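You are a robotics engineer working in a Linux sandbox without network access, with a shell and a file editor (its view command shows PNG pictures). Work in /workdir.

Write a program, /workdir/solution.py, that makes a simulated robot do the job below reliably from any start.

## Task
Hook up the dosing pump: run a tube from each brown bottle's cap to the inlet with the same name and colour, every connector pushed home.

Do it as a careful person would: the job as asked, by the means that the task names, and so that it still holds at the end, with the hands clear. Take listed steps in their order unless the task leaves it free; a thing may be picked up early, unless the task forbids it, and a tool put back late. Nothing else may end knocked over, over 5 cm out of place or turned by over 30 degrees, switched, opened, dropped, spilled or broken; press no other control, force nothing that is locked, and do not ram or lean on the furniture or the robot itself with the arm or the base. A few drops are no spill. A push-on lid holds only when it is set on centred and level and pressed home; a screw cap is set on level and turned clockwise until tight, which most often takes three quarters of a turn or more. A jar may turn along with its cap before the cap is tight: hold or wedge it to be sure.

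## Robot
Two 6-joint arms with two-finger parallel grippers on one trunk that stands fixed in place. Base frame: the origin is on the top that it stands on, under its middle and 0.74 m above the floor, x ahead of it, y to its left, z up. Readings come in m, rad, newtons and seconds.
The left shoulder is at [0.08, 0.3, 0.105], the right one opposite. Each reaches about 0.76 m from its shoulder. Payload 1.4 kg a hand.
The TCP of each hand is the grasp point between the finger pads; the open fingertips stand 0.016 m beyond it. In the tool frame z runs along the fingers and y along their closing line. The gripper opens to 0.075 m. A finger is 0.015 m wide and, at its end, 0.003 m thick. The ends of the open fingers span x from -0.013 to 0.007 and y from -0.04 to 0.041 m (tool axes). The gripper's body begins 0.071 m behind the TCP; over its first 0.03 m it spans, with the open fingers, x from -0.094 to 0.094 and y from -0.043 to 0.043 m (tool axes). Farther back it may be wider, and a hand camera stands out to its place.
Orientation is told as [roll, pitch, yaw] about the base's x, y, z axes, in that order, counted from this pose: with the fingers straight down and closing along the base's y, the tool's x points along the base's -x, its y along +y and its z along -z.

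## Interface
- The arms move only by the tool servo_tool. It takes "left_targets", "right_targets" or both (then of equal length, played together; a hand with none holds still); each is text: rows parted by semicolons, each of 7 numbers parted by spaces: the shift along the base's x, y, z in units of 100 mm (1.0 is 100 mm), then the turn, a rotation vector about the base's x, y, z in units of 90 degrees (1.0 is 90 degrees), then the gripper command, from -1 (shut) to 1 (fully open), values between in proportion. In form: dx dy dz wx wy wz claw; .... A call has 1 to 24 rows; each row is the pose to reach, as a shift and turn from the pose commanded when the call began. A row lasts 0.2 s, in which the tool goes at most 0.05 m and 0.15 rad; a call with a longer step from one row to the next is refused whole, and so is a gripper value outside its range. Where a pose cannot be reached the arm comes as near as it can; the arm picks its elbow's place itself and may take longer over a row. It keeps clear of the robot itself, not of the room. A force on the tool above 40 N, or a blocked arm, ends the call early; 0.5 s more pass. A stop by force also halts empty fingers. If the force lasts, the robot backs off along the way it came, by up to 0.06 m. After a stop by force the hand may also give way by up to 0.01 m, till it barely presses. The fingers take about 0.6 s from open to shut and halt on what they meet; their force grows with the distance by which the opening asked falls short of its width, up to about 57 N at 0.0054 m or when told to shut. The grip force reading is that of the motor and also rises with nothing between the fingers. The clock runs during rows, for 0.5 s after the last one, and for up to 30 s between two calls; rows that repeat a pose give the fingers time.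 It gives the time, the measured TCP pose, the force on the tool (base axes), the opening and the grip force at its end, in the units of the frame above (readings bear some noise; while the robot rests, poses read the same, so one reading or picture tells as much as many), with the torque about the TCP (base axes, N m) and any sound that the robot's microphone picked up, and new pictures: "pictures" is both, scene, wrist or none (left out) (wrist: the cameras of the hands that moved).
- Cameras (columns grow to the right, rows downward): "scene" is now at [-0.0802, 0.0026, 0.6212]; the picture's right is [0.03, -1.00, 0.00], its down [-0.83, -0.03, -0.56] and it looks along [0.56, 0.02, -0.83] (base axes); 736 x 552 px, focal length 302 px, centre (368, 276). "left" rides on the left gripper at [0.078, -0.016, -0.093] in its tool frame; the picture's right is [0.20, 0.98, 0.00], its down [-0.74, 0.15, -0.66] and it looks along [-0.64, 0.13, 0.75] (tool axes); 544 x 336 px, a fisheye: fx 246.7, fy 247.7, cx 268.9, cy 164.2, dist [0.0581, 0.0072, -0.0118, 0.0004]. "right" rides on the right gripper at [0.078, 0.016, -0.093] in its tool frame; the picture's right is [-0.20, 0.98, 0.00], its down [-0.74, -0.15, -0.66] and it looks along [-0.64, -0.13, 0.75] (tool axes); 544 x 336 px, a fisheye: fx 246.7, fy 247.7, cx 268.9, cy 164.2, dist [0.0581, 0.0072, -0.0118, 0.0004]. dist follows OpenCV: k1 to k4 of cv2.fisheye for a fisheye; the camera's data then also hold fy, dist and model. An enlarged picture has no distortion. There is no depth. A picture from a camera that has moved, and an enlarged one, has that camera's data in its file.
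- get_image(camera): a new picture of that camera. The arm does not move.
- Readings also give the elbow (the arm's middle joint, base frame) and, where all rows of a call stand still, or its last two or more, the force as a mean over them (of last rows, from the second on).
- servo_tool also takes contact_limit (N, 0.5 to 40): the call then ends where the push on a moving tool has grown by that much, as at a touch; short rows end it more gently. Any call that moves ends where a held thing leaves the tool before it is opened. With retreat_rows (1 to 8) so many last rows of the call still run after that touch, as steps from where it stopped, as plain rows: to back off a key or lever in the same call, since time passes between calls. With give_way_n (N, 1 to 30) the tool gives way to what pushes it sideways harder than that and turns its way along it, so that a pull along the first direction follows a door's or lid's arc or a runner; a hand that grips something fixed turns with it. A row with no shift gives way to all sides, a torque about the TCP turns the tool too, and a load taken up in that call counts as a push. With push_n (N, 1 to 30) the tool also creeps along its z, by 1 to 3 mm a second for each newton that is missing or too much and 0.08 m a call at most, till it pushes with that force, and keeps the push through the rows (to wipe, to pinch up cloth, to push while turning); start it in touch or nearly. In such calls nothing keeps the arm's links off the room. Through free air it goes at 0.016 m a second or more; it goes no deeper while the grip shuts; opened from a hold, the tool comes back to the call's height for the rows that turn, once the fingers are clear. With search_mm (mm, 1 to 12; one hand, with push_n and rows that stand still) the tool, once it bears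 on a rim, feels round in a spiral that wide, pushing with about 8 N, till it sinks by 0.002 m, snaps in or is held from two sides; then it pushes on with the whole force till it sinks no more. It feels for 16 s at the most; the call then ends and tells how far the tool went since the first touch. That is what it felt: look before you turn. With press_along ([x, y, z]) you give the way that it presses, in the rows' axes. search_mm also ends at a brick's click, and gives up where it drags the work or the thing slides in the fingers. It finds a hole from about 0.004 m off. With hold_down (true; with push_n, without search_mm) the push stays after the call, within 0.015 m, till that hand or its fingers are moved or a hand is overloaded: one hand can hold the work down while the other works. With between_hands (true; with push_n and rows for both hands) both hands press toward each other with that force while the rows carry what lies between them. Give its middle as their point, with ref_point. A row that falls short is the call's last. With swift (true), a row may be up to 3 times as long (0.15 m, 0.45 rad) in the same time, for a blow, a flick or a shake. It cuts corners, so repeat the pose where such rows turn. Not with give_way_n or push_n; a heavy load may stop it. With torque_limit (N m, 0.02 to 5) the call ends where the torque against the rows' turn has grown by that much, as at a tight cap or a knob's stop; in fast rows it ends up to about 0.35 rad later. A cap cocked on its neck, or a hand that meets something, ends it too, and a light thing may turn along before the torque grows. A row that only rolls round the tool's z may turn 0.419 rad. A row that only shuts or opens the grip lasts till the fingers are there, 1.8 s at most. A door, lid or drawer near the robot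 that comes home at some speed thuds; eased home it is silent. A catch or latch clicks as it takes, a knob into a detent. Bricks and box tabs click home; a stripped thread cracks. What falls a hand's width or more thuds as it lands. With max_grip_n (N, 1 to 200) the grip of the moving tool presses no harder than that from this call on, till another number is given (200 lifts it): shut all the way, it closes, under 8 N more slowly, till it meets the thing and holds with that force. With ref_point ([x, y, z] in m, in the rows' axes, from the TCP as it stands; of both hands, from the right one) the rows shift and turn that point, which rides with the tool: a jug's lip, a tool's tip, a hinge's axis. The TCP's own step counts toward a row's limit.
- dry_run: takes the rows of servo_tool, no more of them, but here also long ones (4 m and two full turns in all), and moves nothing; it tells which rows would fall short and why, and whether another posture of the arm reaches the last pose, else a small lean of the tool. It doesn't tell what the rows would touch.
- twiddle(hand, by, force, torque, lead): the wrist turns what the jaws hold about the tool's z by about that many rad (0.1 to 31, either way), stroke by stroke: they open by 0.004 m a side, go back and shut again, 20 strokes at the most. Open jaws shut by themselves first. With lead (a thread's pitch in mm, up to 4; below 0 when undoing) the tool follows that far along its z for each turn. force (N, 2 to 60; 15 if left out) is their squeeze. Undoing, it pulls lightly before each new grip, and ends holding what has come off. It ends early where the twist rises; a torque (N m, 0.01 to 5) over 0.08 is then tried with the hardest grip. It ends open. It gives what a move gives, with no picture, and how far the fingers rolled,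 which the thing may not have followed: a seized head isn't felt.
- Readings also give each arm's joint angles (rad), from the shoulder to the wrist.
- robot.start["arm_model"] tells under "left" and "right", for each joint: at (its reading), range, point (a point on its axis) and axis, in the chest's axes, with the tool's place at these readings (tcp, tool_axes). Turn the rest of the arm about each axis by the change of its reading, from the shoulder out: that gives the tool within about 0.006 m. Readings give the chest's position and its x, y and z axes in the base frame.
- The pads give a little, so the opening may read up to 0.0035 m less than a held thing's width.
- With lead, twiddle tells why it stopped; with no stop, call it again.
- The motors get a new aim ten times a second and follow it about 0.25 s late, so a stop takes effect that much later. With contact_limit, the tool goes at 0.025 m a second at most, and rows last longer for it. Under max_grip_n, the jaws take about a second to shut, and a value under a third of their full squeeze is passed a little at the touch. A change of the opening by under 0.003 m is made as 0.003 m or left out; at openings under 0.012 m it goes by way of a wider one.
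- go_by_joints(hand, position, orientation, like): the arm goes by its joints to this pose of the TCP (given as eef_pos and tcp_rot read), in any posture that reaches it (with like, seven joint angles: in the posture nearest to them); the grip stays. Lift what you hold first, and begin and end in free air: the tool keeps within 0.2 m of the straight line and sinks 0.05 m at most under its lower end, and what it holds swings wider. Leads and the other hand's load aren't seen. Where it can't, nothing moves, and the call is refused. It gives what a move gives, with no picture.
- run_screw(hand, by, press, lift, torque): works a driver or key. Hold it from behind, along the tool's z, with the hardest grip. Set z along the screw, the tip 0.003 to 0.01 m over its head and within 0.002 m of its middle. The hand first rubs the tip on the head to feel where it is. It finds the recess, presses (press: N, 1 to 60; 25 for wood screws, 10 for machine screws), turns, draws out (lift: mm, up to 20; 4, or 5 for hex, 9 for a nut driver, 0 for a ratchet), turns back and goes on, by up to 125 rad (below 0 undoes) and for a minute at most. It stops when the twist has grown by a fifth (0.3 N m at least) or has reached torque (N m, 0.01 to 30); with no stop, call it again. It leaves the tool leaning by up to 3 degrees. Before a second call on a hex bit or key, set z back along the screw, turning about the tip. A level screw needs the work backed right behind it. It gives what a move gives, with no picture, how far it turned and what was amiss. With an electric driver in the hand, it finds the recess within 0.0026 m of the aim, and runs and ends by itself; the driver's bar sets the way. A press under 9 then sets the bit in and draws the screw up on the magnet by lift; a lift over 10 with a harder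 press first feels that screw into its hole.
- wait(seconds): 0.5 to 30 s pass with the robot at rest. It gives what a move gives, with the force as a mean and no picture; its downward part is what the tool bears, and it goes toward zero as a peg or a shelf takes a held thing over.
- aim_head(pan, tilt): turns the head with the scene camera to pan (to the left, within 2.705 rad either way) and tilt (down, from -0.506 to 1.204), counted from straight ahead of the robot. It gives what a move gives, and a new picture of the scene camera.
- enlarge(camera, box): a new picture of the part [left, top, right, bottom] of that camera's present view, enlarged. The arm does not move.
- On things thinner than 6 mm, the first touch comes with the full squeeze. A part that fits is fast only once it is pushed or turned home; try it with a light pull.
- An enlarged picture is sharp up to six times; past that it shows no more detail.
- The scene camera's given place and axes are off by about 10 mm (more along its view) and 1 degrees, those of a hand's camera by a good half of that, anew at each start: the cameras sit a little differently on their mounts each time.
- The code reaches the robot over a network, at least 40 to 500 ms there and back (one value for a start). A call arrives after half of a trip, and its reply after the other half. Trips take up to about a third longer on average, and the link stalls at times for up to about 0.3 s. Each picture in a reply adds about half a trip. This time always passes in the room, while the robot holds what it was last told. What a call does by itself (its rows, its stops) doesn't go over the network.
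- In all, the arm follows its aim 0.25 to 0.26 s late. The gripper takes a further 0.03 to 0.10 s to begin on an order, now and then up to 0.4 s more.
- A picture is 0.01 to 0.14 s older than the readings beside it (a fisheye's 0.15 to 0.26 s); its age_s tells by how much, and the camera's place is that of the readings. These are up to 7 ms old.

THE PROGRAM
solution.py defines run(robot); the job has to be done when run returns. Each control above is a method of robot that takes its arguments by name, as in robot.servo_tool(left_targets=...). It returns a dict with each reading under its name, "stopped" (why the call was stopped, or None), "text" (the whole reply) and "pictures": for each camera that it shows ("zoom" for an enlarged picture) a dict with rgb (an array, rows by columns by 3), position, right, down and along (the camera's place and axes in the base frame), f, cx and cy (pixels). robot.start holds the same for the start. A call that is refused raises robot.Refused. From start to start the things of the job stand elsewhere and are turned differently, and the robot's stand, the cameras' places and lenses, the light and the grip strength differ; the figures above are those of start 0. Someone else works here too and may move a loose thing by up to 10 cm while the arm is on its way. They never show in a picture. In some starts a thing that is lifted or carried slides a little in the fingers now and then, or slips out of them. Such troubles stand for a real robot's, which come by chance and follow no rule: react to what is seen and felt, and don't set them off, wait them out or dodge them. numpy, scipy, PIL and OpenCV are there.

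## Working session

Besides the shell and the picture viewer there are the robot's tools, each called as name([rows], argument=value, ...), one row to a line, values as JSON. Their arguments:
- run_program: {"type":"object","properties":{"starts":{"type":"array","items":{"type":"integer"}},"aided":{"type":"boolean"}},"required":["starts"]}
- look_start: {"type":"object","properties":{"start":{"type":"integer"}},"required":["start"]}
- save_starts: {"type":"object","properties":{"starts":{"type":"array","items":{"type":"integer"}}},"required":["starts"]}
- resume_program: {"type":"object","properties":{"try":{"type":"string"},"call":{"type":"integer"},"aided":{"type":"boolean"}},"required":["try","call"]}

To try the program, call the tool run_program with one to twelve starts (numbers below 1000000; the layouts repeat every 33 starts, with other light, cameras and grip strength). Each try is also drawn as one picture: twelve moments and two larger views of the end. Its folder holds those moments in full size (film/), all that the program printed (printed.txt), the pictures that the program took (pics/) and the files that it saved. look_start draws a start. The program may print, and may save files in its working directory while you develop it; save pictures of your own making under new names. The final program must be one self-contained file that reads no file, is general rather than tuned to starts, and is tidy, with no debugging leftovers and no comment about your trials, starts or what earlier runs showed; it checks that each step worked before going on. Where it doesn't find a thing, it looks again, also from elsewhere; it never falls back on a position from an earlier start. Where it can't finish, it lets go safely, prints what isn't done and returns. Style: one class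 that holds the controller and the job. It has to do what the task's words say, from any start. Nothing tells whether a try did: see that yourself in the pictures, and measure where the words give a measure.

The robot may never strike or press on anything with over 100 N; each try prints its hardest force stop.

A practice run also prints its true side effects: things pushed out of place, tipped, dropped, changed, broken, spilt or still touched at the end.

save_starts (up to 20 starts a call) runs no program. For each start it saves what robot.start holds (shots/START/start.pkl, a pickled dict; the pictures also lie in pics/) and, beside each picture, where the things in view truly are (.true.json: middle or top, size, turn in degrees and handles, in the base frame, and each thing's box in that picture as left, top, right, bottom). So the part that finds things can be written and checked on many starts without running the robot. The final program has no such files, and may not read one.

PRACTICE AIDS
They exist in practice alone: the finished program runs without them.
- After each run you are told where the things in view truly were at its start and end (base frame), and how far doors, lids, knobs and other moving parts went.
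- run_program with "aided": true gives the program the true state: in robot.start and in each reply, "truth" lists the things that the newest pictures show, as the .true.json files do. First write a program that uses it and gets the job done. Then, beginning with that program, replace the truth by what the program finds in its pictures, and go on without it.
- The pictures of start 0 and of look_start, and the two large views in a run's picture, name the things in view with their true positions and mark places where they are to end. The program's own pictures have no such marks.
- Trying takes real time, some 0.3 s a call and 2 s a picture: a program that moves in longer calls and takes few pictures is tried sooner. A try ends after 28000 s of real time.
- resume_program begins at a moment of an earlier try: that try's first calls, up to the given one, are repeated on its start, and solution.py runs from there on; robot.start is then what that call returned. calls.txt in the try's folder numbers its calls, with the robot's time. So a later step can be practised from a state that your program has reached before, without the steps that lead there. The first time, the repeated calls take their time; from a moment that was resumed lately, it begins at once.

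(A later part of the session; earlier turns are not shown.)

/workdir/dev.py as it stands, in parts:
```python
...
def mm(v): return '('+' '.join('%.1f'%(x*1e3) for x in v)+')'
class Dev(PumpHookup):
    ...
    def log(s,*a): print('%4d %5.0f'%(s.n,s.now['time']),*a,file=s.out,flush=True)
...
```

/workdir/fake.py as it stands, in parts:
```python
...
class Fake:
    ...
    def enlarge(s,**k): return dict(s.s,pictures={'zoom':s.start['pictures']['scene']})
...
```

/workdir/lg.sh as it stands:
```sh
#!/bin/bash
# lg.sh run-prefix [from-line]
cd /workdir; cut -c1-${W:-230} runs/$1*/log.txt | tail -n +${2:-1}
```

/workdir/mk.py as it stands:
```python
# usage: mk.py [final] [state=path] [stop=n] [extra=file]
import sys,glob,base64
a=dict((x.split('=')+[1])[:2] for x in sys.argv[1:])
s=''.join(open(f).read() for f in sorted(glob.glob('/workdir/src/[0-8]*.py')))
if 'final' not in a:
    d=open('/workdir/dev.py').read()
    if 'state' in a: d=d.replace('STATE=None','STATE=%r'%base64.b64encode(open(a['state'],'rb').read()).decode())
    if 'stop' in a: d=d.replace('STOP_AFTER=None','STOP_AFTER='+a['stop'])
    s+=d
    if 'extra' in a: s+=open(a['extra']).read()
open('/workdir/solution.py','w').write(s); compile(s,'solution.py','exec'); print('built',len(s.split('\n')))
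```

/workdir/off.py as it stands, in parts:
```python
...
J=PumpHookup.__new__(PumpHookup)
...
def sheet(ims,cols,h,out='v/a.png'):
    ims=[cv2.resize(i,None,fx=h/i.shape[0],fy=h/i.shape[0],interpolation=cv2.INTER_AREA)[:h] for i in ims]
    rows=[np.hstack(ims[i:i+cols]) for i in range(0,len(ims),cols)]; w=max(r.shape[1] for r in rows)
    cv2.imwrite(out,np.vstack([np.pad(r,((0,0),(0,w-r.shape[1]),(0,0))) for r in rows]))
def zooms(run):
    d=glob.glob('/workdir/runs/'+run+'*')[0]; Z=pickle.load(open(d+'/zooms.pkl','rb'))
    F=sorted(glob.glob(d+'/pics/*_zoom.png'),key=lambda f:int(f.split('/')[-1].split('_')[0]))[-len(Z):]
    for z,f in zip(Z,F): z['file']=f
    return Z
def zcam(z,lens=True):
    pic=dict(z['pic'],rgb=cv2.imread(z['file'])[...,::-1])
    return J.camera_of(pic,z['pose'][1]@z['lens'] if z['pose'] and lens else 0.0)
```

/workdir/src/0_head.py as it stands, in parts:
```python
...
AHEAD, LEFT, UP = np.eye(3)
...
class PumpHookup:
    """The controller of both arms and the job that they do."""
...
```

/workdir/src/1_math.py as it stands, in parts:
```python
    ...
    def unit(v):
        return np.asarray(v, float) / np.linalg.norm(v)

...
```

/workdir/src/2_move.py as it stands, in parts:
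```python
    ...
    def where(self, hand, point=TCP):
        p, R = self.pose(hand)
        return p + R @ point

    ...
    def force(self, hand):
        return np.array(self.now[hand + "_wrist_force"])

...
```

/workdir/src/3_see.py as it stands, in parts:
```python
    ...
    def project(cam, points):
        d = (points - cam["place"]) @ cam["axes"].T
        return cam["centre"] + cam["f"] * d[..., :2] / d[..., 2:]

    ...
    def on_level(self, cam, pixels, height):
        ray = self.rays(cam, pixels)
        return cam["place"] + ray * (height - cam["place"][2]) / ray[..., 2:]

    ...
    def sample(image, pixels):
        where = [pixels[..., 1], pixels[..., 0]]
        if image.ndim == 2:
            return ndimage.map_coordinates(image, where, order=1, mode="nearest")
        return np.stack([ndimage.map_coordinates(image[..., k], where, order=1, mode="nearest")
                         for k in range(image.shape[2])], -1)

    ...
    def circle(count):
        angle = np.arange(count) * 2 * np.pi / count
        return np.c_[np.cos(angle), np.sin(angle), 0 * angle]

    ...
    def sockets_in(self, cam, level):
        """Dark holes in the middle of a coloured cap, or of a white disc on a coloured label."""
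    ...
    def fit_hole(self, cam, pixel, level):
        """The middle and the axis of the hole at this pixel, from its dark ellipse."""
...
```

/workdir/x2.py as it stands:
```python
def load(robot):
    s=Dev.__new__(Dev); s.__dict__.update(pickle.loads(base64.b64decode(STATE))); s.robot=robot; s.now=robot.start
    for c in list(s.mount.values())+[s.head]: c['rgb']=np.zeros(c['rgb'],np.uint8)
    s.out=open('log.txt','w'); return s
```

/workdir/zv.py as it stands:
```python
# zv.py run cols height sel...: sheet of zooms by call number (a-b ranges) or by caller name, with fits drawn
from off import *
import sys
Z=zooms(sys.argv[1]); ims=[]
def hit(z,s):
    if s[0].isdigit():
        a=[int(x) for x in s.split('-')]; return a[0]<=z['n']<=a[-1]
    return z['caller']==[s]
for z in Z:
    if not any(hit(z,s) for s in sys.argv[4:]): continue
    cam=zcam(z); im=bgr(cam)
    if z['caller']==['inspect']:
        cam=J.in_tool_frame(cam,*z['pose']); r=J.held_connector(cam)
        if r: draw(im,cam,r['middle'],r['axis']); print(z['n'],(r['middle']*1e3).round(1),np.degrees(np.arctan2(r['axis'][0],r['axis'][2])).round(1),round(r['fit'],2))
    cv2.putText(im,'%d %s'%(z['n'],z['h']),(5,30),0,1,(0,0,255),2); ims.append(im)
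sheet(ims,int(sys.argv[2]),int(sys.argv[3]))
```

```bash
cd /workdir && ./lg.sh 047_start0 | awk '$1>=505 && $1<=592' | grep -v "press\|corner"; python3 zv.py 047_start0 4 300 526-590; sed -n 536,578p runs/047_start0/calls.txt | cut -c1-160
```

```text
 507   775   inspect right True ('(-6.2 0.6 14.9)', 16.3, -1.8, 0.95) w 0.0104
 507   775 --- step 19
 509   780 plug left inlet (168.0 82.5 78.0) az 180
 512   784   inspect left True ('(0.6 -1.7 14.8)', 10.7, 0.6, 0.85) w 0.0104
 513   784   sight left inlet guess (172.2 61.6 78.5) ('(-7.9 -12.0 12.1)', [-4.0, 5.0])
 515   786   sight left inlet guess (162.1 52.3 90.2) ('(3.0 -2.0 -2.3)', [0.5, 4.3])
 518   788   sight left inlet guess (165.3 51.9 87.7) ('(2.6 0.3 -1.7)', [0.5, 4.2])
 518   788     tip-hole (5.1 -0.7 8.7) true (178.0 24.0 86.0) yaw -89.0 tilt 1
 520   791     bear_down True from (-2.9 -0.7 18.7) to (-1.2 -0.5 11.0) F [-0.5  0.6  0.5]
 521   791   sight left inlet guess (168.0 52.9 86.0) ('(-0.3 -0.4 -0.4)', [0.5, 4.4])
 521   791   aligned; tip moved (-1.0 0.2 1.7) tip-hole (8.4 0.0 -0.0) q [-1.08 -0.09  1.92  1.15  0.13 -1.08] true (178.0 24.0 86.0) yaw -89.0 tilt 1
 526   795   sight left inlet guess (167.7 52.5 85.6) ('(-1.7 -1.1 1.2)', [0.4, 4.3])
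 526   795     tip-hole (1.1 0.9 6.1) true (179.0 75.0 102.0) yaw -68.0 tilt 3
 528   798     on hole (0.1 -0.2 -1.0) F [0.1 0.8 1. ]
 531   802    TXT heard: snap
 533   805   insert True
 536   809 --- step 20
 539   818 plug right cap (160.8 -187.6 104.0) az 180
 542   821   inspect right True ('(-6.0 0.5 14.6)', 19.8, -0.5, 0.92) w 0.0104
 543   821   sight right cap guess (176.7 -197.1 104.0) ('(1.3 -1.0 6.5)', [0.2, 1.6])
 546   824   sight right cap guess (178.2 -197.0 110.6) ('(1.6 -0.2 -1.5)', [0.3, 1.7])
 549   826   sight right cap guess (179.9 -196.5 109.1) ('(-0.5 -0.1 -0.8)', [0.4, 1.7])
 549   826     tip-hole (8.8 0.1 7.4) true (183.0 -195.0 132.0) yaw -68.0 tilt 2
 551   830     bear_down True from (0.8 0.1 17.4) to (1.7 -0.2 7.7) F [-0.2  0.1  0.1]
 552   830   sight right cap guess (179.4 -196.4 108.3) ('(-0.2 -0.0 -0.4)', [0.3, 1.8])
 552   830   aligned; tip moved (1.7 0.4 -2.6) tip-hole (7.5 0.2 -0.1) q [ 0.8  -0.54  2.16  1.29 -0.26  0.76] true (184.0 -195.0 122.0) yaw -68.0 tilt 2
 560   837   sight right cap guess (179.2 -196.4 107.9) ('(-0.5 0.3 0.7)', [0.3, 1.8])
 560   837     tip-hole (0.1 -1.1 5.2) true (176.0 -196.0 128.0) yaw -68.0 tilt 3
 566   844     on hole (-0.3 0.5 -0.3) F [ 0.2 -0.4  0.5]
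 569   848    TXT heard: snap
 571   851   insert True
 574   855 --- step 21
 577   858 survey (275.5 105.6)-166/0.5 *(280.3 46.8)-176/0.5 (383.6 355.4)89/1.0 *(286.4 -10.2)175/0.7 (369.7 -140.9)-99/1.0
 577   858 pick left (275.5 105.6 6.1) True score 0.0240 open 0.020 roll 0.00
 579   864 SAY the connector is not where it was seen
 579   864   -> False w 0.0352
 579   864 --- step 22
 582   868 survey (275.3 106.4)-160/0.6 (280.4 46.8)-177/0.5 (383.6 355.4)89/1.0 (286.5 -10.1)176/0.7 (369.7 -140.9)-99/1.0
 582   868 pick left (280.4 46.8 6.1) True score 0.0240 open 0.020 roll 0.00
 584   874 SAY the connector is not where it was seen
 584   874   -> False w 0.0352
 584   874 --- step 23
 587   879 survey (275.3 106.3)-160/0.6 (280.4 46.9)-175/0.5 (383.6 355.4)89/1.0 (286.5 -10.1)176/0.7 (369.7 -140.9)-99/1.0
 587   879 pick right (286.5 -10.1 6.1) True score 0.0228 open 0.023 roll 0.00
 589   885 SAY the connector is not where it was seen
 589   885   -> False w 0.0352
 589   885 --- step 24
 592   889 survey (275.3 106.3)-160/0.6 (280.3 46.9)-176/0.5 (383.6 355.4)89/1.0 (286.4 -10.2)175/0.7 (369.7 -140.9)-99/1.0
 592   889 pick right (369.7 -140.9 5.9) True score 0.0240 open 0.020 roll 0.00
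542 [-6.   0.5 14.6] 19.8 0.92
536 809.1 s servo_tool
537 813.4 s servo_tool
538 817.8 s servo_tool
539 817.9 s dry_run
540 819.5 s servo_tool
541 820.8 s servo_tool
542 820.9 s enlarge
543 821.5 s enlarge
544 822.9 s servo_tool
545 823.9 s servo_tool
546 824.0 s enlarge
547 825.2 s servo_tool
548 826.2 s servo_tool
549 826.3 s enlarge
550 828.4 s servo_tool
551 829.6 s servo_tool
552 829.8 s enlarge
553 830.9 s servo_tool
554 832.0 s servo_tool
555 833.0 s servo_tool
556 834.0 s servo_tool
557 835.1 s servo_tool
558 836.1 s servo_tool
559 837.2 s servo_tool
560 837.3 s enlarge
561 838.5 s servo_tool
562 839.5 s servo_tool
563 840.5 s servo_tool
564 841.5 s servo_tool
565 842.6 s servo_tool
566 843.7 s servo_tool
567 845.1 s servo_tool
568 846.3 s servo_tool
569 847.7 s servo_tool
570 849.6 s servo_tool
571 850.8 s servo_tool
572 852.2 s servo_tool
573 853.3 s servo_tool
574 855.1 s servo_tool
575 858.3 s servo_tool
576 858.5 s enlarge
577 859.1 s enlarge
578 864.3 s servo_tool
```

View /workdir/v/a.png

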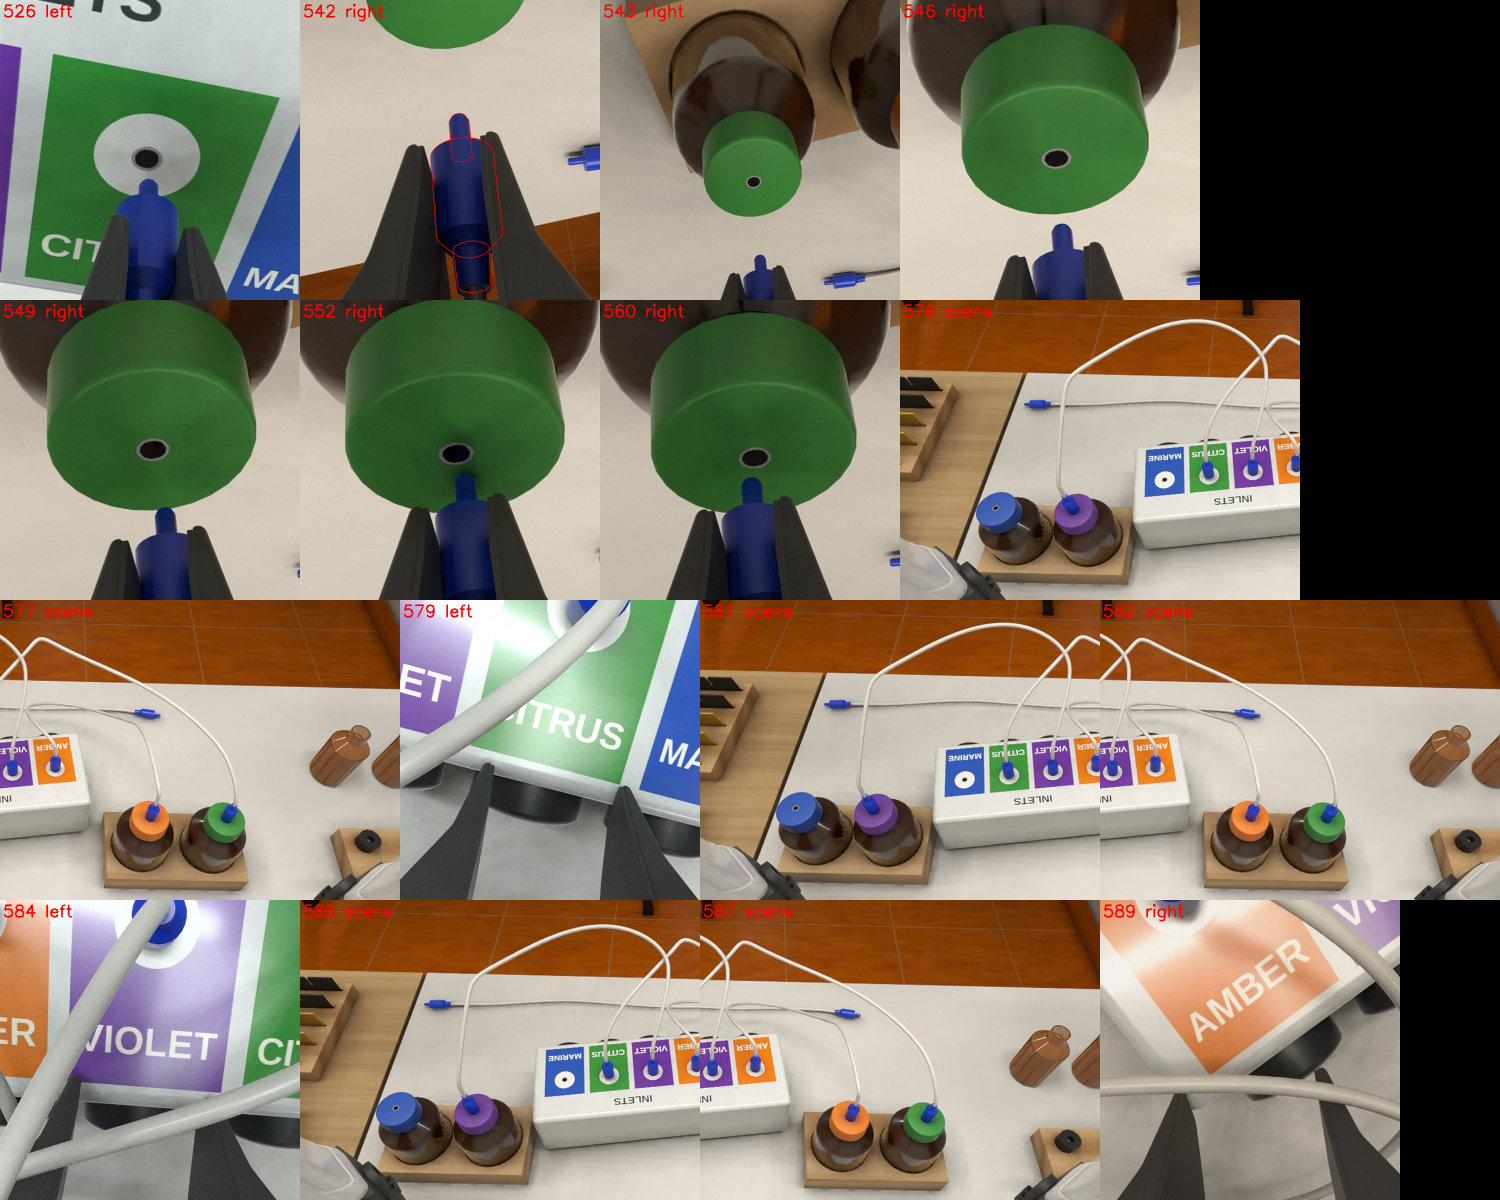

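```bash
cd /workdir && ls shots | tr '\n' ' '; python3 - <<'E'
import json,glob
for s in sorted(int(x.split('/')[-1]) for x in glob.glob('/workdir/shots/*')):
    for f in glob.glob(f'/workdir/shots/{s}/pics/*scene*.true.json'):
        T=json.load(open(f)); T=T if isinstance(T,list) else T.get('things',T)
        for t in T:
            if t['name']=='dosing pump': print(s,t['centre'],t['yaw'],t['size'],end=' | ')
E
echo; ls runs/047_start0/*.txt; cat runs/047_start0/printed.txt
```

```text
0 1 10 11 12 13 14 15 16 17 18 19 2 20 21 22 23 24 25 26 27 28 29 3 30 31 32 4 5 6 7 8 9 
runs/047_start0/calls.txt
runs/047_start0/log.txt
runs/047_start0/printed.txt
the right hand has lost its connector
the hands do not hold the same tube
the connector is not where it was seen
the connector is not where it was seen
the connector is not where it was seen
giving up: a tube could not be hooked up
not done: 1 of the four tubes are not hooked up
```

```bash
cd /workdir && ls shots/1 shots/1/pics; python3 - <<'E'
import json,glob
for s in range(33):
    for f in glob.glob(f'/workdir/shots/{s}/**/*scene*true.json',recursive=True):
        T=json.load(open(f))
        if s==0: print(type(T), T.keys() if isinstance(T,dict) else len(T))
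        T=T if isinstance(T,list) else T.get('things',T)
        print(s,[(t['centre'],t['yaw']) for t in T if 'pump' in t['name']],end=' | ')
        if s==0: print(sorted(set(t['name'] for t in T)))
E
```

```text
shots/1:
pics
start.pkl

shots/1/pics:
000_left.json
000_left.png
000_left.true.json
000_right.json
000_right.png
000_right.true.json
000_scene.json
000_scene.png
000_scene.true.json
<class 'dict'> dict_keys(['time_s', 'things'])
0 [] | ['black divider', 'catch bottle', 'feed tube', 'marine feed bottle', 'tube connector']
1 [] | 2 [] | 3 [] | 4 [] | 5 [] | 6 [] | 7 [] | 8 [] | 9 [] | 10 [] | 11 [] | 12 [] | 13 [] | 14 [] | 15 [] | 16 [] | 17 [] | 18 [] | 19 [] | 20 [] | 21 [] | 22 [] | 23 [] | 24 [] | 25 [] | 26 [] | 27 [] | 28 [] | 29 [] | 30 [] | 31 [] | 32 [] | 
```

```bash
cd /workdir && for s in 0 1 4 5 7 12; do grep pairs runs/047_start$s/log.txt | cut -c1-330; done; python3 - <<'E'
import cv2,numpy as np
ims=[]
for s in (0,1,4,5):
    im=cv2.imread(f'/workdir/shots/{s}/pics/000_scene.png'); ims.append(cv2.resize(im[200:480,130:600],None,fx=1.6,fy=1.6))
cv2.imwrite('/workdir/v/a.png',np.vstack([np.hstack(ims[:2]),np.hstack(ims[2:])]))
E
```

```text
  36    58 pairs [('(162.7 -108.2 104.0)', '(165.8 -18.3 78.0)', 27), ('(170.2 225.9 104.0)', '(167.1 31.9 78.0)', -92), ('(160.8 -187.6 104.0)', '(168.0 82.5 78.0)', 122), ('(172.1 308.5 104.0)', '(169.3 133.4 78.0)', -135)]
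  36    56 pairs [('(173.0 -123.2 104.0)', '(173.2 -34.1 78.0)', 26), ('(175.6 201.3 104.0)', '(166.6 14.6 78.0)', -93), ('(172.4 -201.9 104.0)', '(159.4 63.4 78.0)', 123), ('(176.2 279.2 104.0)', '(152.5 111.8 78.0)', -135)]
  42    72 pairs [('(198.9 -111.7 104.0)', '(156.6 -25.6 78.0)', 27), ('(199.1 216.7 104.0)', '(159.2 23.6 78.0)', -92), ('(198.8 -191.2 104.0)', '(161.9 73.3 78.0)', 122), ('(199.2 296.2 104.0)', '(165.1 122.8 78.0)', -135)]
  36    58 pairs [('(220.2 -126.1 104.0)', '(220.7 -40.8 78.0)', 28), ('(222.1 194.2 104.0)', '(222.8 7.7 78.0)', -93), ('(219.6 -203.6 104.0)', '(224.7 56.1 78.0)', 122), ('(222.7 271.4 104.0)', '(226.8 104.0 78.0)', -135)]
  40    61 pairs [('(176.2 -108.3 104.0)', '(193.8 -19.4 78.0)', 26), ('(174.5 221.9 104.0)', '(193.7 30.2 78.0)', -93), ('(177.0 -187.4 104.0)', '(193.8 80.2 78.0)', 122), ('(173.7 302.6 104.0)', '(193.7 130.2 78.0)', -135)]
  38    59 pairs [('(186.4 -113.8 104.0)', '(197.1 -30.3 78.0)', 26), ('(185.2 213.7 104.0)', '(196.3 19.3 78.0)', -93), ('(187.2 -193.6 104.0)', '(196.2 68.8 78.0)', 121), ('(184.4 293.0 104.0)', '(196.1 118.3 78.0)', -135)]
```

View /workdir/v/a.png

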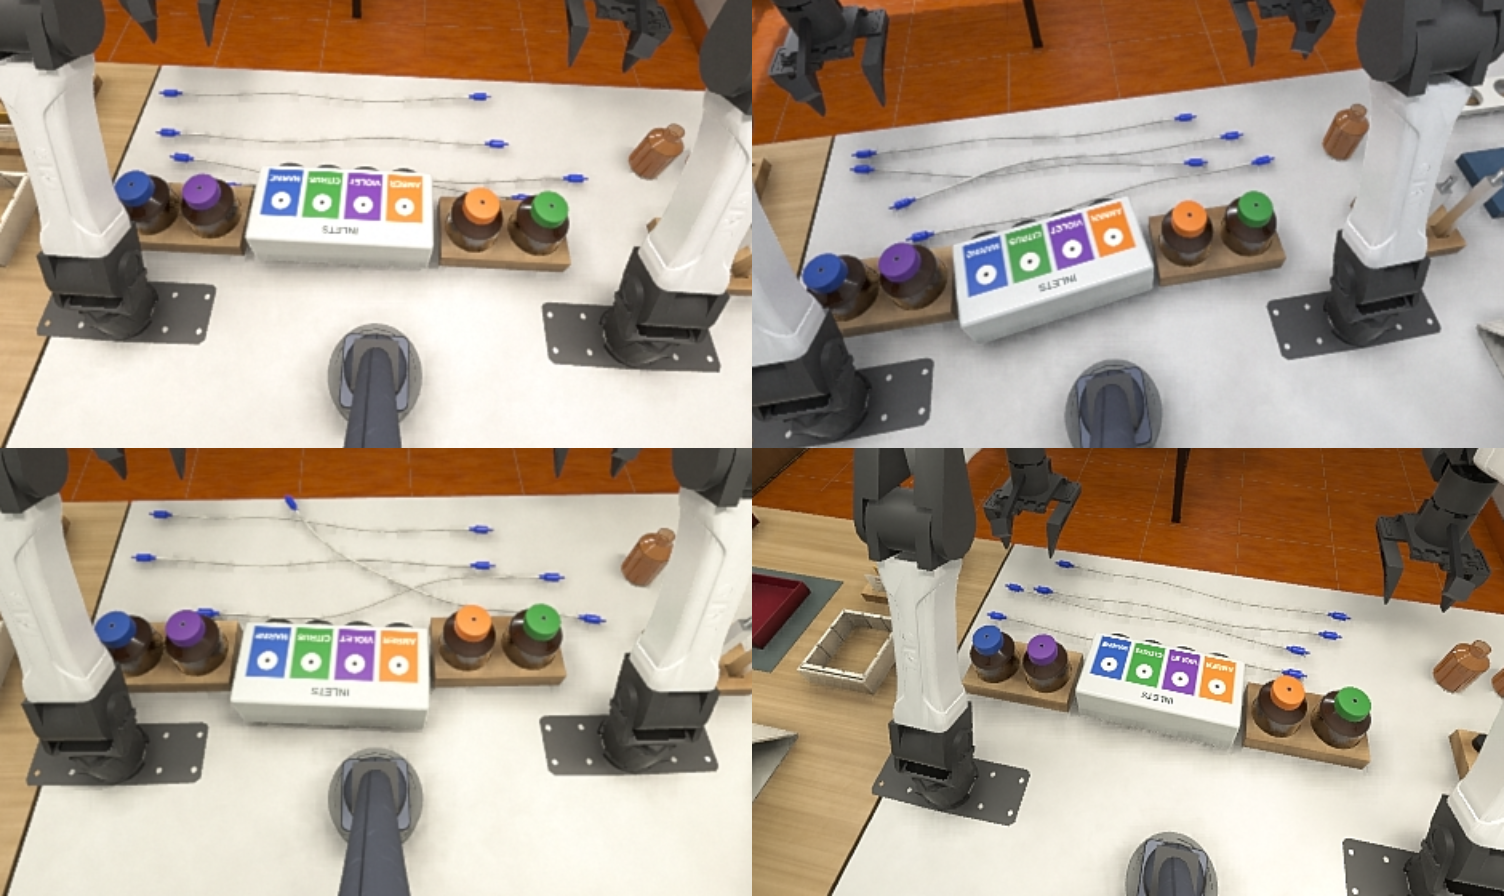

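```bash
cd /workdir && ./lg.sh 047_start12 | awk '$1>=140 && $1<=180' | grep -v "press\|corner"; python3 zv.py 047_start12 4 330 141-178; cp v/a.png v/b.png;  ./lg.sh 047_start7 | awk '$1>=757 && $1<=797' | grep -v "press\|corner"; python3 zv.py 047_start7 5 300 758-796
```

```text
 140   229   inspect right True ('(-1.4 0.1 15.7)', 16.0, -0.8, 0.88) w 0.0104
 140   229 --- step 5
 142   234 plug left inlet (197.1 -30.3 78.0) az 200
 145   238   inspect left True ('(-1.6 -1.4 14.9)', 24.6, 0.9, 0.87) w 0.0104
 146   238   sight left inlet guess (186.6 -22.7 78.2) ('(-4.1 -8.4 16.3)', [-0.5, -2.1])
 148   240   sight left inlet guess (182.1 -32.5 94.8) None
 150   244 --- step 6
 152   246 plug left inlet (197.1 -30.3 78.0) az 200
 155   250   inspect left True ('(-1.6 -1.4 14.7)', 24.2, 0.9, 0.89) w 0.0104
 156   250   sight left inlet guess (186.6 -22.7 78.2) ('(-3.7 -8.3 15.3)', [-1.4, -2.2])
 160   254   sight left inlet guess (182.0 -32.3 93.9) ('(10.1 4.2 -10.4)', [-6.0, -3.6])
 166   260   sight left inlet guess (189.4 -29.8 82.4) None
 168   262 --- step 7
 170   264 plug left inlet (197.1 -30.3 78.0) az 200
 173   268   inspect left True ('(-1.7 -1.1 14.7)', 24.0, 0.9, 0.89) w 0.0104
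 174   268   sight left inlet guess (186.6 -22.7 78.2) ('(-4.2 -8.1 15.9)', [-0.9, -2.2])
 177   272   sight left inlet guess (181.9 -32.2 94.6) None
 179   275 --- step 8
145 [-1.6 -1.4 14.9] 24.6 0.87
155 [-1.6 -1.4 14.7] 24.2 0.89
173 [-1.7 -1.1 14.7] 24.0 0.89
 757  1225   inspect right True ('(-2.5 0.7 15.8)', 13.0, -1.1, 0.99) w 0.0104
 757  1225 --- step 32
 759  1230 plug left inlet (193.8 80.2 78.0) az 210
 762  1234   inspect left True ('(-8.3 -0.9 14.2)', 21.6, -0.7, 0.91) w 0.0103
 763  1234   sight left inlet guess (196.7 74.4 77.7) ('(-4.2 -18.1 13.1)', [-5.0, 1.2])
 765  1237   sight left inlet guess (189.5 57.0 90.8) ('(4.5 -0.0 -5.0)', [-2.9, 1.3])
 774  1245   sight left inlet guess (192.8 57.5 85.5) ('(1.2 1.0 -0.4)', [-2.5, 1.2])
 774  1245     tip-hole (6.1 2.4 8.9) true (200.0 75.0 106.0) yaw -36.0 tilt 1
 776  1249     bear_down True from (-0.8 -1.6 18.9) to (-1.6 0.8 8.0) F [-0.4 -1.7  2.8]
 777  1249   sight left inlet guess (193.7 58.7 85.4) None
 779  1252 --- step 33
 781  1254 plug left inlet (193.8 80.2 78.0) az 210
 784  1258   inspect left True ('(-8.7 -0.5 14.2)', 21.5, -0.7, 1.0) w 0.0103
 785  1258   sight left inlet guess (196.7 74.4 77.7) ('(-4.3 -18.0 13.3)', [-4.8, 0.6])
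 788  1261   sight left inlet guess (189.4 56.8 91.3) ('(4.4 0.1 -5.4)', [-3.4, 1.4])
 792  1265   sight left inlet guess (192.6 57.4 85.7) ('(1.9 0.9 -0.4)', [-2.7, 1.3])
 792  1265     tip-hole (6.1 3.6 8.4) true (199.0 76.0 105.0) yaw -37.0 tilt 1
 794  1268     bear_down True from (-0.8 -0.4 18.4) to (-1.2 0.7 8.0) F [-0.2 -1.2  2.7]
 795  1268   sight left inlet guess (194.1 58.5 85.5) None
 797  1271 --- step 34
762 [-8.3 -0.9 14.2] 21.6 0.91
784 [-8.7 -0.5 14.2] 21.5 1.0
```

View /workdir/v/b.png

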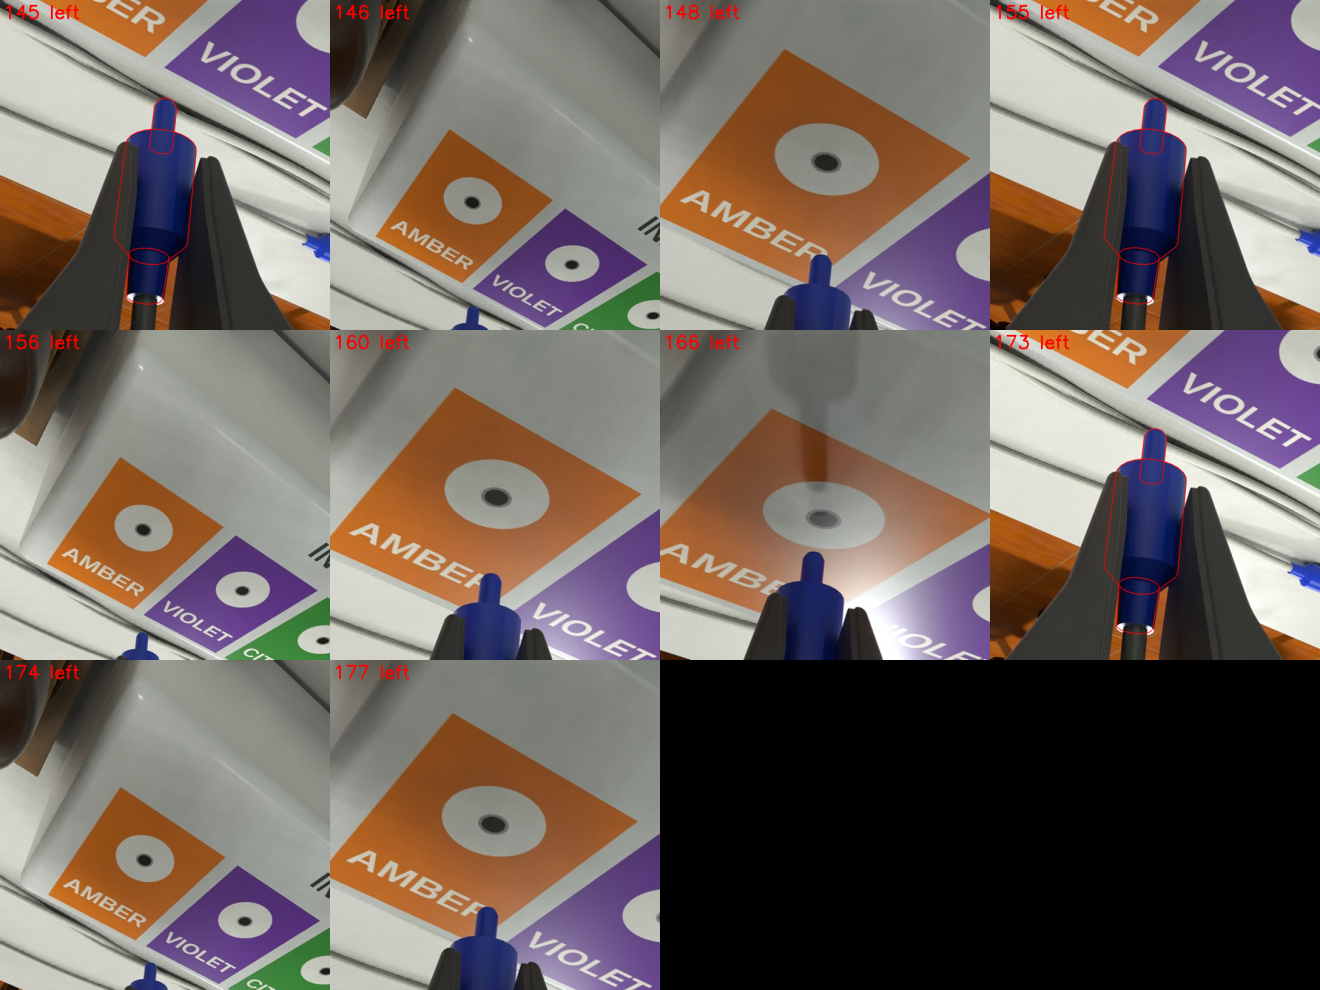

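View /workdir/v/a.png

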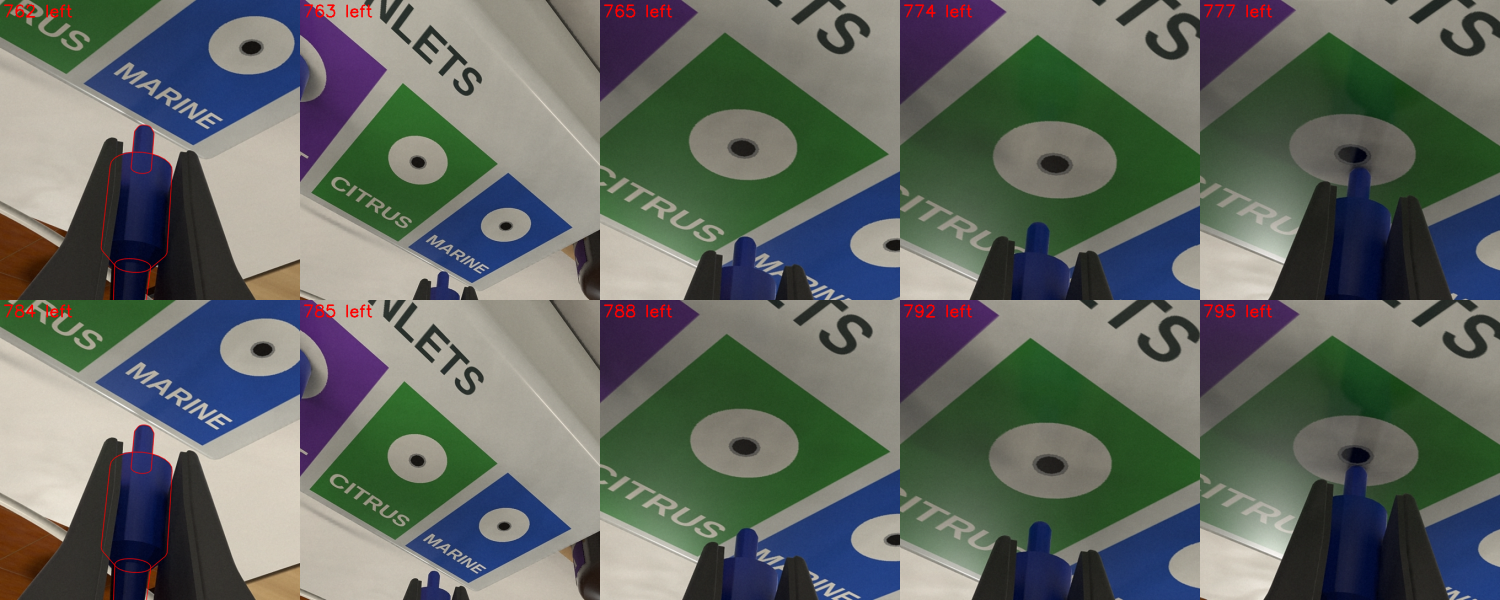

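```bash
cd /workdir && cat > t1.py <<'E'
from off import *
ims=[]
for run,n,level in (('047_start0',518,0.086),('047_start0',549,0.108),('047_start7',774,0.085),('047_start12',166,0.083),('047_start12',148,0.085),('047_start7',777,0.085)):
    z=[z for z in zooms(run) if z['n']==n][0]; cam=zcam(z)
    S=J.sockets_in(cam,level); print(run,n,cam['rgb'].shape,cam['f'],[(s['kind'],s['pixel'],round(s['score'],2)) for s in S])
    if not S: continue
    h=J.fit_hole(cam,S[0]['pixel'],level); print(h)
    c,nn=h if h else (J.on_level(cam,S[0]['pixel'],level),UP)
    u=J.unit(np.cross(nn,AHEAD)); v=np.cross(nn,u)
    g=np.linspace(-0.022,0.022,440); P=c+g[:,None,None]*v+g[None,:,None]*u
    im=J.sample(cam['rgb'],J.project(cam,P)); ims.append(im[...,::-1].astype(np.uint8))
    rs=np.arange(0.0,0.021,0.0002); ring=J.circle(64)[:,:2]@np.array([u,v])
    prof=np.median(J.sample(cam['rgb'],J.project(cam,c+rs[:,None,None]*ring)),1)
    d=np.linalg.norm(np.diff(prof,axis=0),axis=1)
    print([(round((rs[i]+1e-4)*1e3,1),int(d[i])) for i in range(1,len(d)-1) if d[i]>4 and d[i]>=d[i-1] and d[i]>=d[i+1]])
sheet(ims,3,440)
E
python3 t1.py
```

```text
047_start0 518 (544, 544, 3) 1394.3 [('inlet', array([272., 308.]), np.float64(0.83))]
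(array([0.1679, 0.0522, 0.086 ]), array([0.009 , 0.0739, 0.9972]))
[(np.float64(2.5), 80), (np.float64(3.1), 53), (np.float64(10.7), 117)]
047_start0 549 (544, 544, 3) 1414.0 [('cap', array([280., 270.]), np.float64(0.81))]
(array([ 0.1794, -0.1966,  0.1084]), array([0.0069, 0.0292, 0.9995]))
[(np.float64(2.3), 79), (np.float64(3.1), 51), (np.float64(18.1), 8), (np.float64(19.1), 118)]
047_start7 774 (544, 544, 3) 1405.0 [('inlet', array([282., 297.]), np.float64(0.51)), ('cap', array([341., 476.]), np.float64(0.29))]
(array([0.194 , 0.0585, 0.0852]), array([-0.0429,  0.0212,  0.9989]))
[(np.float64(2.5), 48), (np.float64(3.1), 45), (np.float64(10.7), 60), (np.float64(11.3), 11)]
047_start12 166 (544, 544, 3) 1412.2 []
047_start12 148 (544, 544, 3) 1392.4 [('inlet', array([270., 267.]), np.float64(0.73))]
(array([ 0.1918, -0.0284,  0.0836]), array([-0.0836, -0.0537,  0.9951]))
[(np.float64(2.3), 59), (np.float64(3.1), 35), (np.float64(10.5), 62), (np.float64(10.9), 9)]
047_start7 777 (544, 544, 3) 1375.0 []
```

View /workdir/v/a.png

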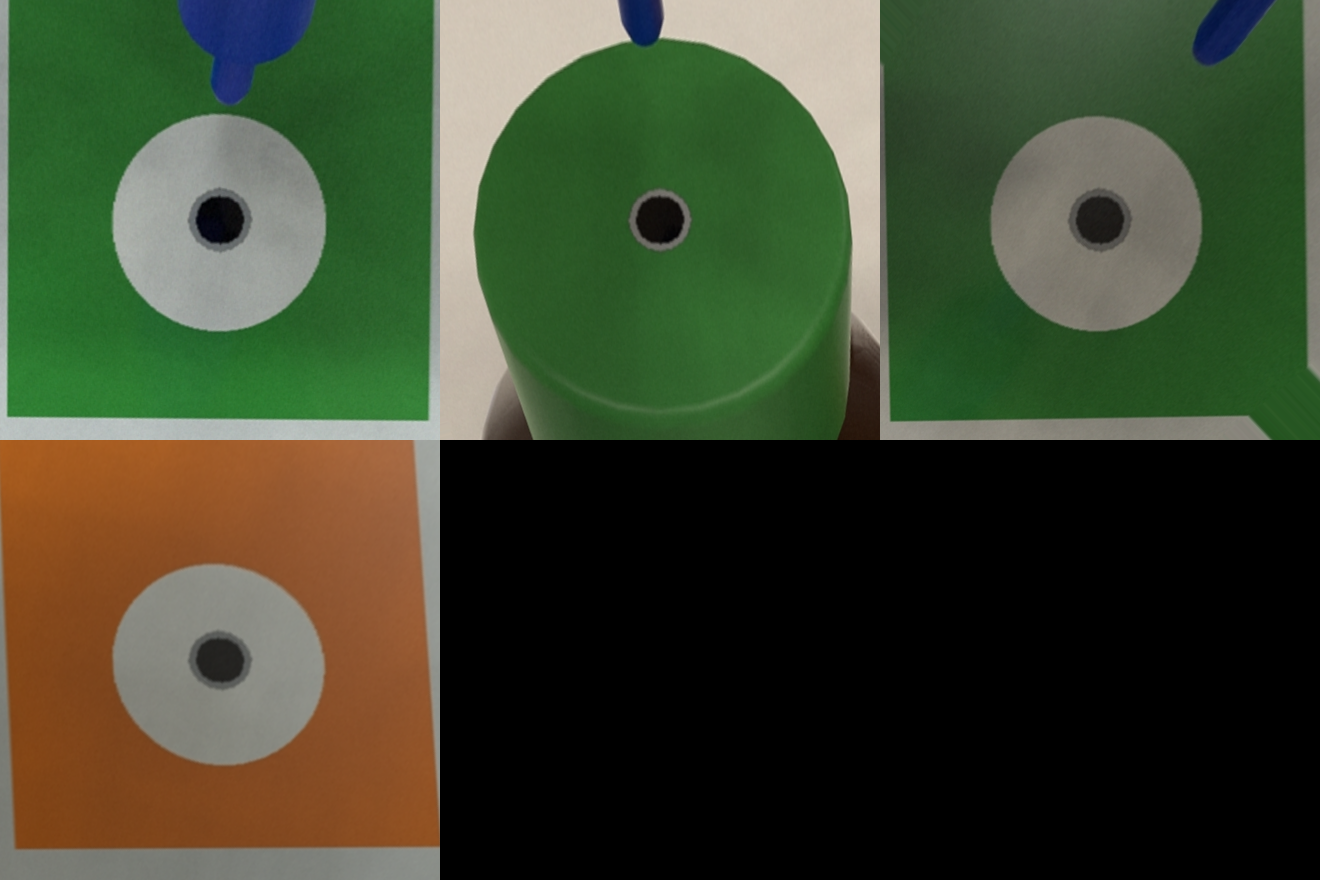

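```bash
cd /workdir && cat > xw.py <<'E'

# watch: a head picture after every travelling move
_call=Dev.call
def watching(s,control,**k):
    r=_call(s,control,**k)
    w=[x.name for x in traceback.extract_stack()]
    if control=='servo_tool' and not {'press','settle','swing','bear_down','insert'}&set(w):
        z=s.robot.enlarge(camera='scene',box=[190,150,550,420])
        P=[(t['centre'],t['yaw']) for t in z.get('truth') or [] if 'pump' in t['name']]
        s.log('  watch',P,mm(s.where('left')),mm(s.where('right')),s.force('left'),s.force('right'))
        cv2.imwrite('w_%04d.jpg'%s.n,np.asarray(z['pictures']['zoom']['rgb'])[...,::-1])
    return r
Dev.call=watching
_play=PumpHookup.play
def play_short(s,paths,**k):
    if max(map(len,paths.values()))>2:
        for i in range(max(map(len,paths.values()))-1):
            st=_play(s,{h:[p[min(i,len(p)-1)],p[min(i+1,len(p)-1)]] for h,p in paths.items()},**k)
            if st: return st
        return None
    return _play(s,paths,**k)
PumpHookup.play=play_short
E
python3 mk.py state=runs/047_start0/state_507.pkl stop=21 extra=xw.py
```

```text
built 1291
```

resume_program(try="047_start0", call=507, aided=true)

```text
start 0: the program ran to its end; ended at 847 s after 75 calls; force stops 0; side effects: feed tube a is still touched; feed tube is still touched; feed tube a does not stay where it was left; picture: runs/048_start0/film.png
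truly, at the start (base frame, m): feed tube middle [0.398, 0.099, 0.003]; tube connector middle [0.41, -0.148, 0.006], turned 3.0 degrees; tube connector middle [0.387, 0.345, 0.006], turned -177.0 degrees; feed tube middle [0.255, -0.028, 0.004]; tube connector middle [0.269, -0.275, 0.006], turned 2.0 degrees; tube connector middle [0.227, 0.217, 0.006], turned -170.0 degrees; feed tube middle [0.317, 0.08, 0.003]; tube connector middle [0.321, -0.167, 0.006], turned 1.0 degrees; tube connector middle [0.312, 0.327, 0.006], turned -179.0 degrees; feed tube middle [0.251, 0.049, 0.003]; tube connector middle [0.232, -0.197, 0.006], turned -5.0 degrees; tube connector middle [0.271, 0.295, 0.006], turned 176.0 degrees; catch bottle middle [0.3, -0.383, 0.046], turned 90.0 degrees; catch bottle middle [0.3, -0.467, 0.046], turned 90.0 degrees; marine feed bottle middle [0.175, 0.295, 0.055], turned 90.0 degrees; black divider middle [0.395, 0.525, 0.03], turned 90.0 degrees
truly, at the end (base frame, m): feed tube middle [0.396, 0.098, 0.003]; tube connector middle [0.388, -0.148, 0.006], turned -9.0 degrees; tube connector middle [0.387, 0.345, 0.006], turned -177.0 degrees; feed tube middle [0.278, -0.05, 0.106]; tube connector middle [0.175, -0.115, 0.113], turned -80.0 degrees; tube connector middle [0.229, -0.017, 0.086], turned -17.0 degrees; feed tube middle [0.299, -0.055, 0.212]; tube connector middle [0.262, -0.197, 0.202], turned -67.0 degrees; tube connector middle [0.219, 0.083, 0.089], turned -66.0 degrees; feed tube middle [0.258, 0.111, 0.193]; tube connector middle [0.224, 0.033, 0.087], turned -83.0 degrees; tube connector middle [0.175, 0.215, 0.113], turned -67.0 degrees; citrus feed bottle middle [0.175, -0.195, 0.055], turned 90.0 degrees; amber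 feed bottle middle [0.175, -0.115, 0.055], turned 90.0 degrees; scent card middle [0.275, 0.525, 0.033], turned 90.0 degrees; yellow divider middle [0.305, 0.525, 0.03], turned 90.0 degrees
stopped early
```

```bash
cd /workdir; ./lg.sh 048 | grep -v "press\|corner\|sight\|tip-hole"; ls runs/048_start0/*.jpg; python3 - <<'E'
import cv2,glob,numpy as np
from off import sheet
F=sorted(glob.glob('/workdir/runs/048_start0/w_*.jpg'))
ims=[]
for f in F[3:15]:
    im=cv2.imread(f); cv2.putText(im,f[-8:-4],(5,30),0,1,(0,0,255),2); ims.append(im)
sheet(ims,4,370)
E
```

```text
 507   776 --- step 19
 508   780   watch [([0.184, 0.049, 0.039], 90.0)] (283.3 59.5 175.0) (374.6 -166.9 121.1) [ 1.2 -1.8  1.7] [-1.5 -1.6 -0.9]
 509   780 plug left inlet (168.0 82.5 78.0) az 180
 510   781   watch [([0.184, 0.049, 0.039], 90.0)] (260.4 61.2 193.8) (374.7 -166.8 121.2) [ 1.3 -1.   2.6] [-1.  -0.5 -0.2]
 511   783   watch [([0.184, 0.049, 0.039], 90.0)] (189.2 63.4 183.8) (374.7 -166.7 121.2) [ 1.2 -1.2  0.9] [-1.6 -0.1 -1.3]
 513   784   inspect left True ('(0.6 -1.7 14.7)', 10.7, 0.5, 0.88) w 0.0104
 522   793     bear_down True from (-2.0 -1.1 17.9) to (-0.9 -0.7 11.1) F [0.2 0.4 1.8]
 534   804     on hole (0.6 0.1 -2.6) F [ 0.7 -0.1  4.9]
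 537   808    TXT heard: snap
 539   811   insert True
 540   813   watch [([0.184, 0.049, 0.039], 90.0)] (164.9 47.0 112.0) (375.4 -166.8 121.3) [0.6 0.1 0. ] [ 0.3 -0.7  0.6]
 541   814   watch [([0.184, 0.049, 0.039], 90.0)] (164.5 45.9 119.6) (375.5 -166.8 121.3) [-0.3  0.3 -1.3] [ 0.5  0.4 -0.1]
 542   815   watch [([0.184, 0.049, 0.039], 90.0)] (165.8 43.7 133.4) (375.4 -166.8 121.3) [-1.5  0.6 -1.8] [-0.1  0.2 -0.4]
 543   816   watch [([0.184, 0.049, 0.039], 90.0)] (183.9 62.7 187.6) (375.4 -166.8 121.3) [-1.   0.7 -1.8] [-1.  -0.5 -0.1]
 544   818   watch [([0.184, 0.049, 0.039], 90.0)] (258.4 61.7 198.0) (375.4 -166.8 121.3) [-2.3  0.5 -1.3] [ 0.  -0.3  0.5]
 544   818 --- step 20
 545   822   watch [] (282.1 578.7 260.9) (377.5 -161.8 122.0) [-0.4  0.4  0. ] [ 0.7  0.9 -0.1]
 546   827   watch [] (281.9 578.8 260.8) (286.5 -202.2 201.9) [-0.2 -0.1  1.2] [0.6 0.3 0. ]
 547   827 plug right cap (160.8 -187.6 104.0) az 180
 548   828   watch [] (281.9 578.8 260.8) (255.5 -196.2 216.5) [0.7 0.9 1.3] [ 0.3 -0.1  0.9]
 549   830   watch [] (281.9 578.7 260.7) (185.7 -196.3 206.7) [1.5 1.  0.5] [0.7 0.  1.5]
 551   831   inspect right True ('(-5.9 0.6 14.6)', 17.1, -1.0, 0.95) w 0.0104
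 562   842     bear_down False from (0.3 1.2 18.4) to (2.6 0.5 7.2) F [-0.5  1.5  2.3]
 563   843   watch [] (281.7 578.7 260.6) (179.0 -197.3 142.0) [ 0.5  0.8 -0.2] [-1.1 -0.3 -0.9]
 564   844   watch [] (281.6 578.7 260.6) (179.1 -197.6 154.2) [0.7 0.2 0.1] [ 0.4 -0.1 -1.5]
 565   845   watch [] (281.6 578.7 260.6) (187.3 -198.8 204.9) [-0.7  0.7  0.2] [-0.6 -0.3 -2.1]
 566   846   watch [] (281.6 578.7 260.6) (255.8 -200.3 215.0) [-0.5  0.3 -0.1] [-1.2 -0.1 -2.1]
 566   846 --- step 21
runs/048_start0/w_0508.jpg
runs/048_start0/w_0510.jpg
runs/048_start0/w_0511.jpg
runs/048_start0/w_0540.jpg
runs/048_start0/w_0541.jpg
runs/048_start0/w_0542.jpg
runs/048_start0/w_0543.jpg
runs/048_start0/w_0544.jpg
runs/048_start0/w_0545.jpg
runs/048_start0/w_0546.jpg
runs/048_start0/w_0548.jpg
runs/048_start0/w_0549.jpg
runs/048_start0/w_0563.jpg
runs/048_start0/w_0564.jpg
runs/048_start0/w_0565.jpg
runs/048_start0/w_0566.jpg
```

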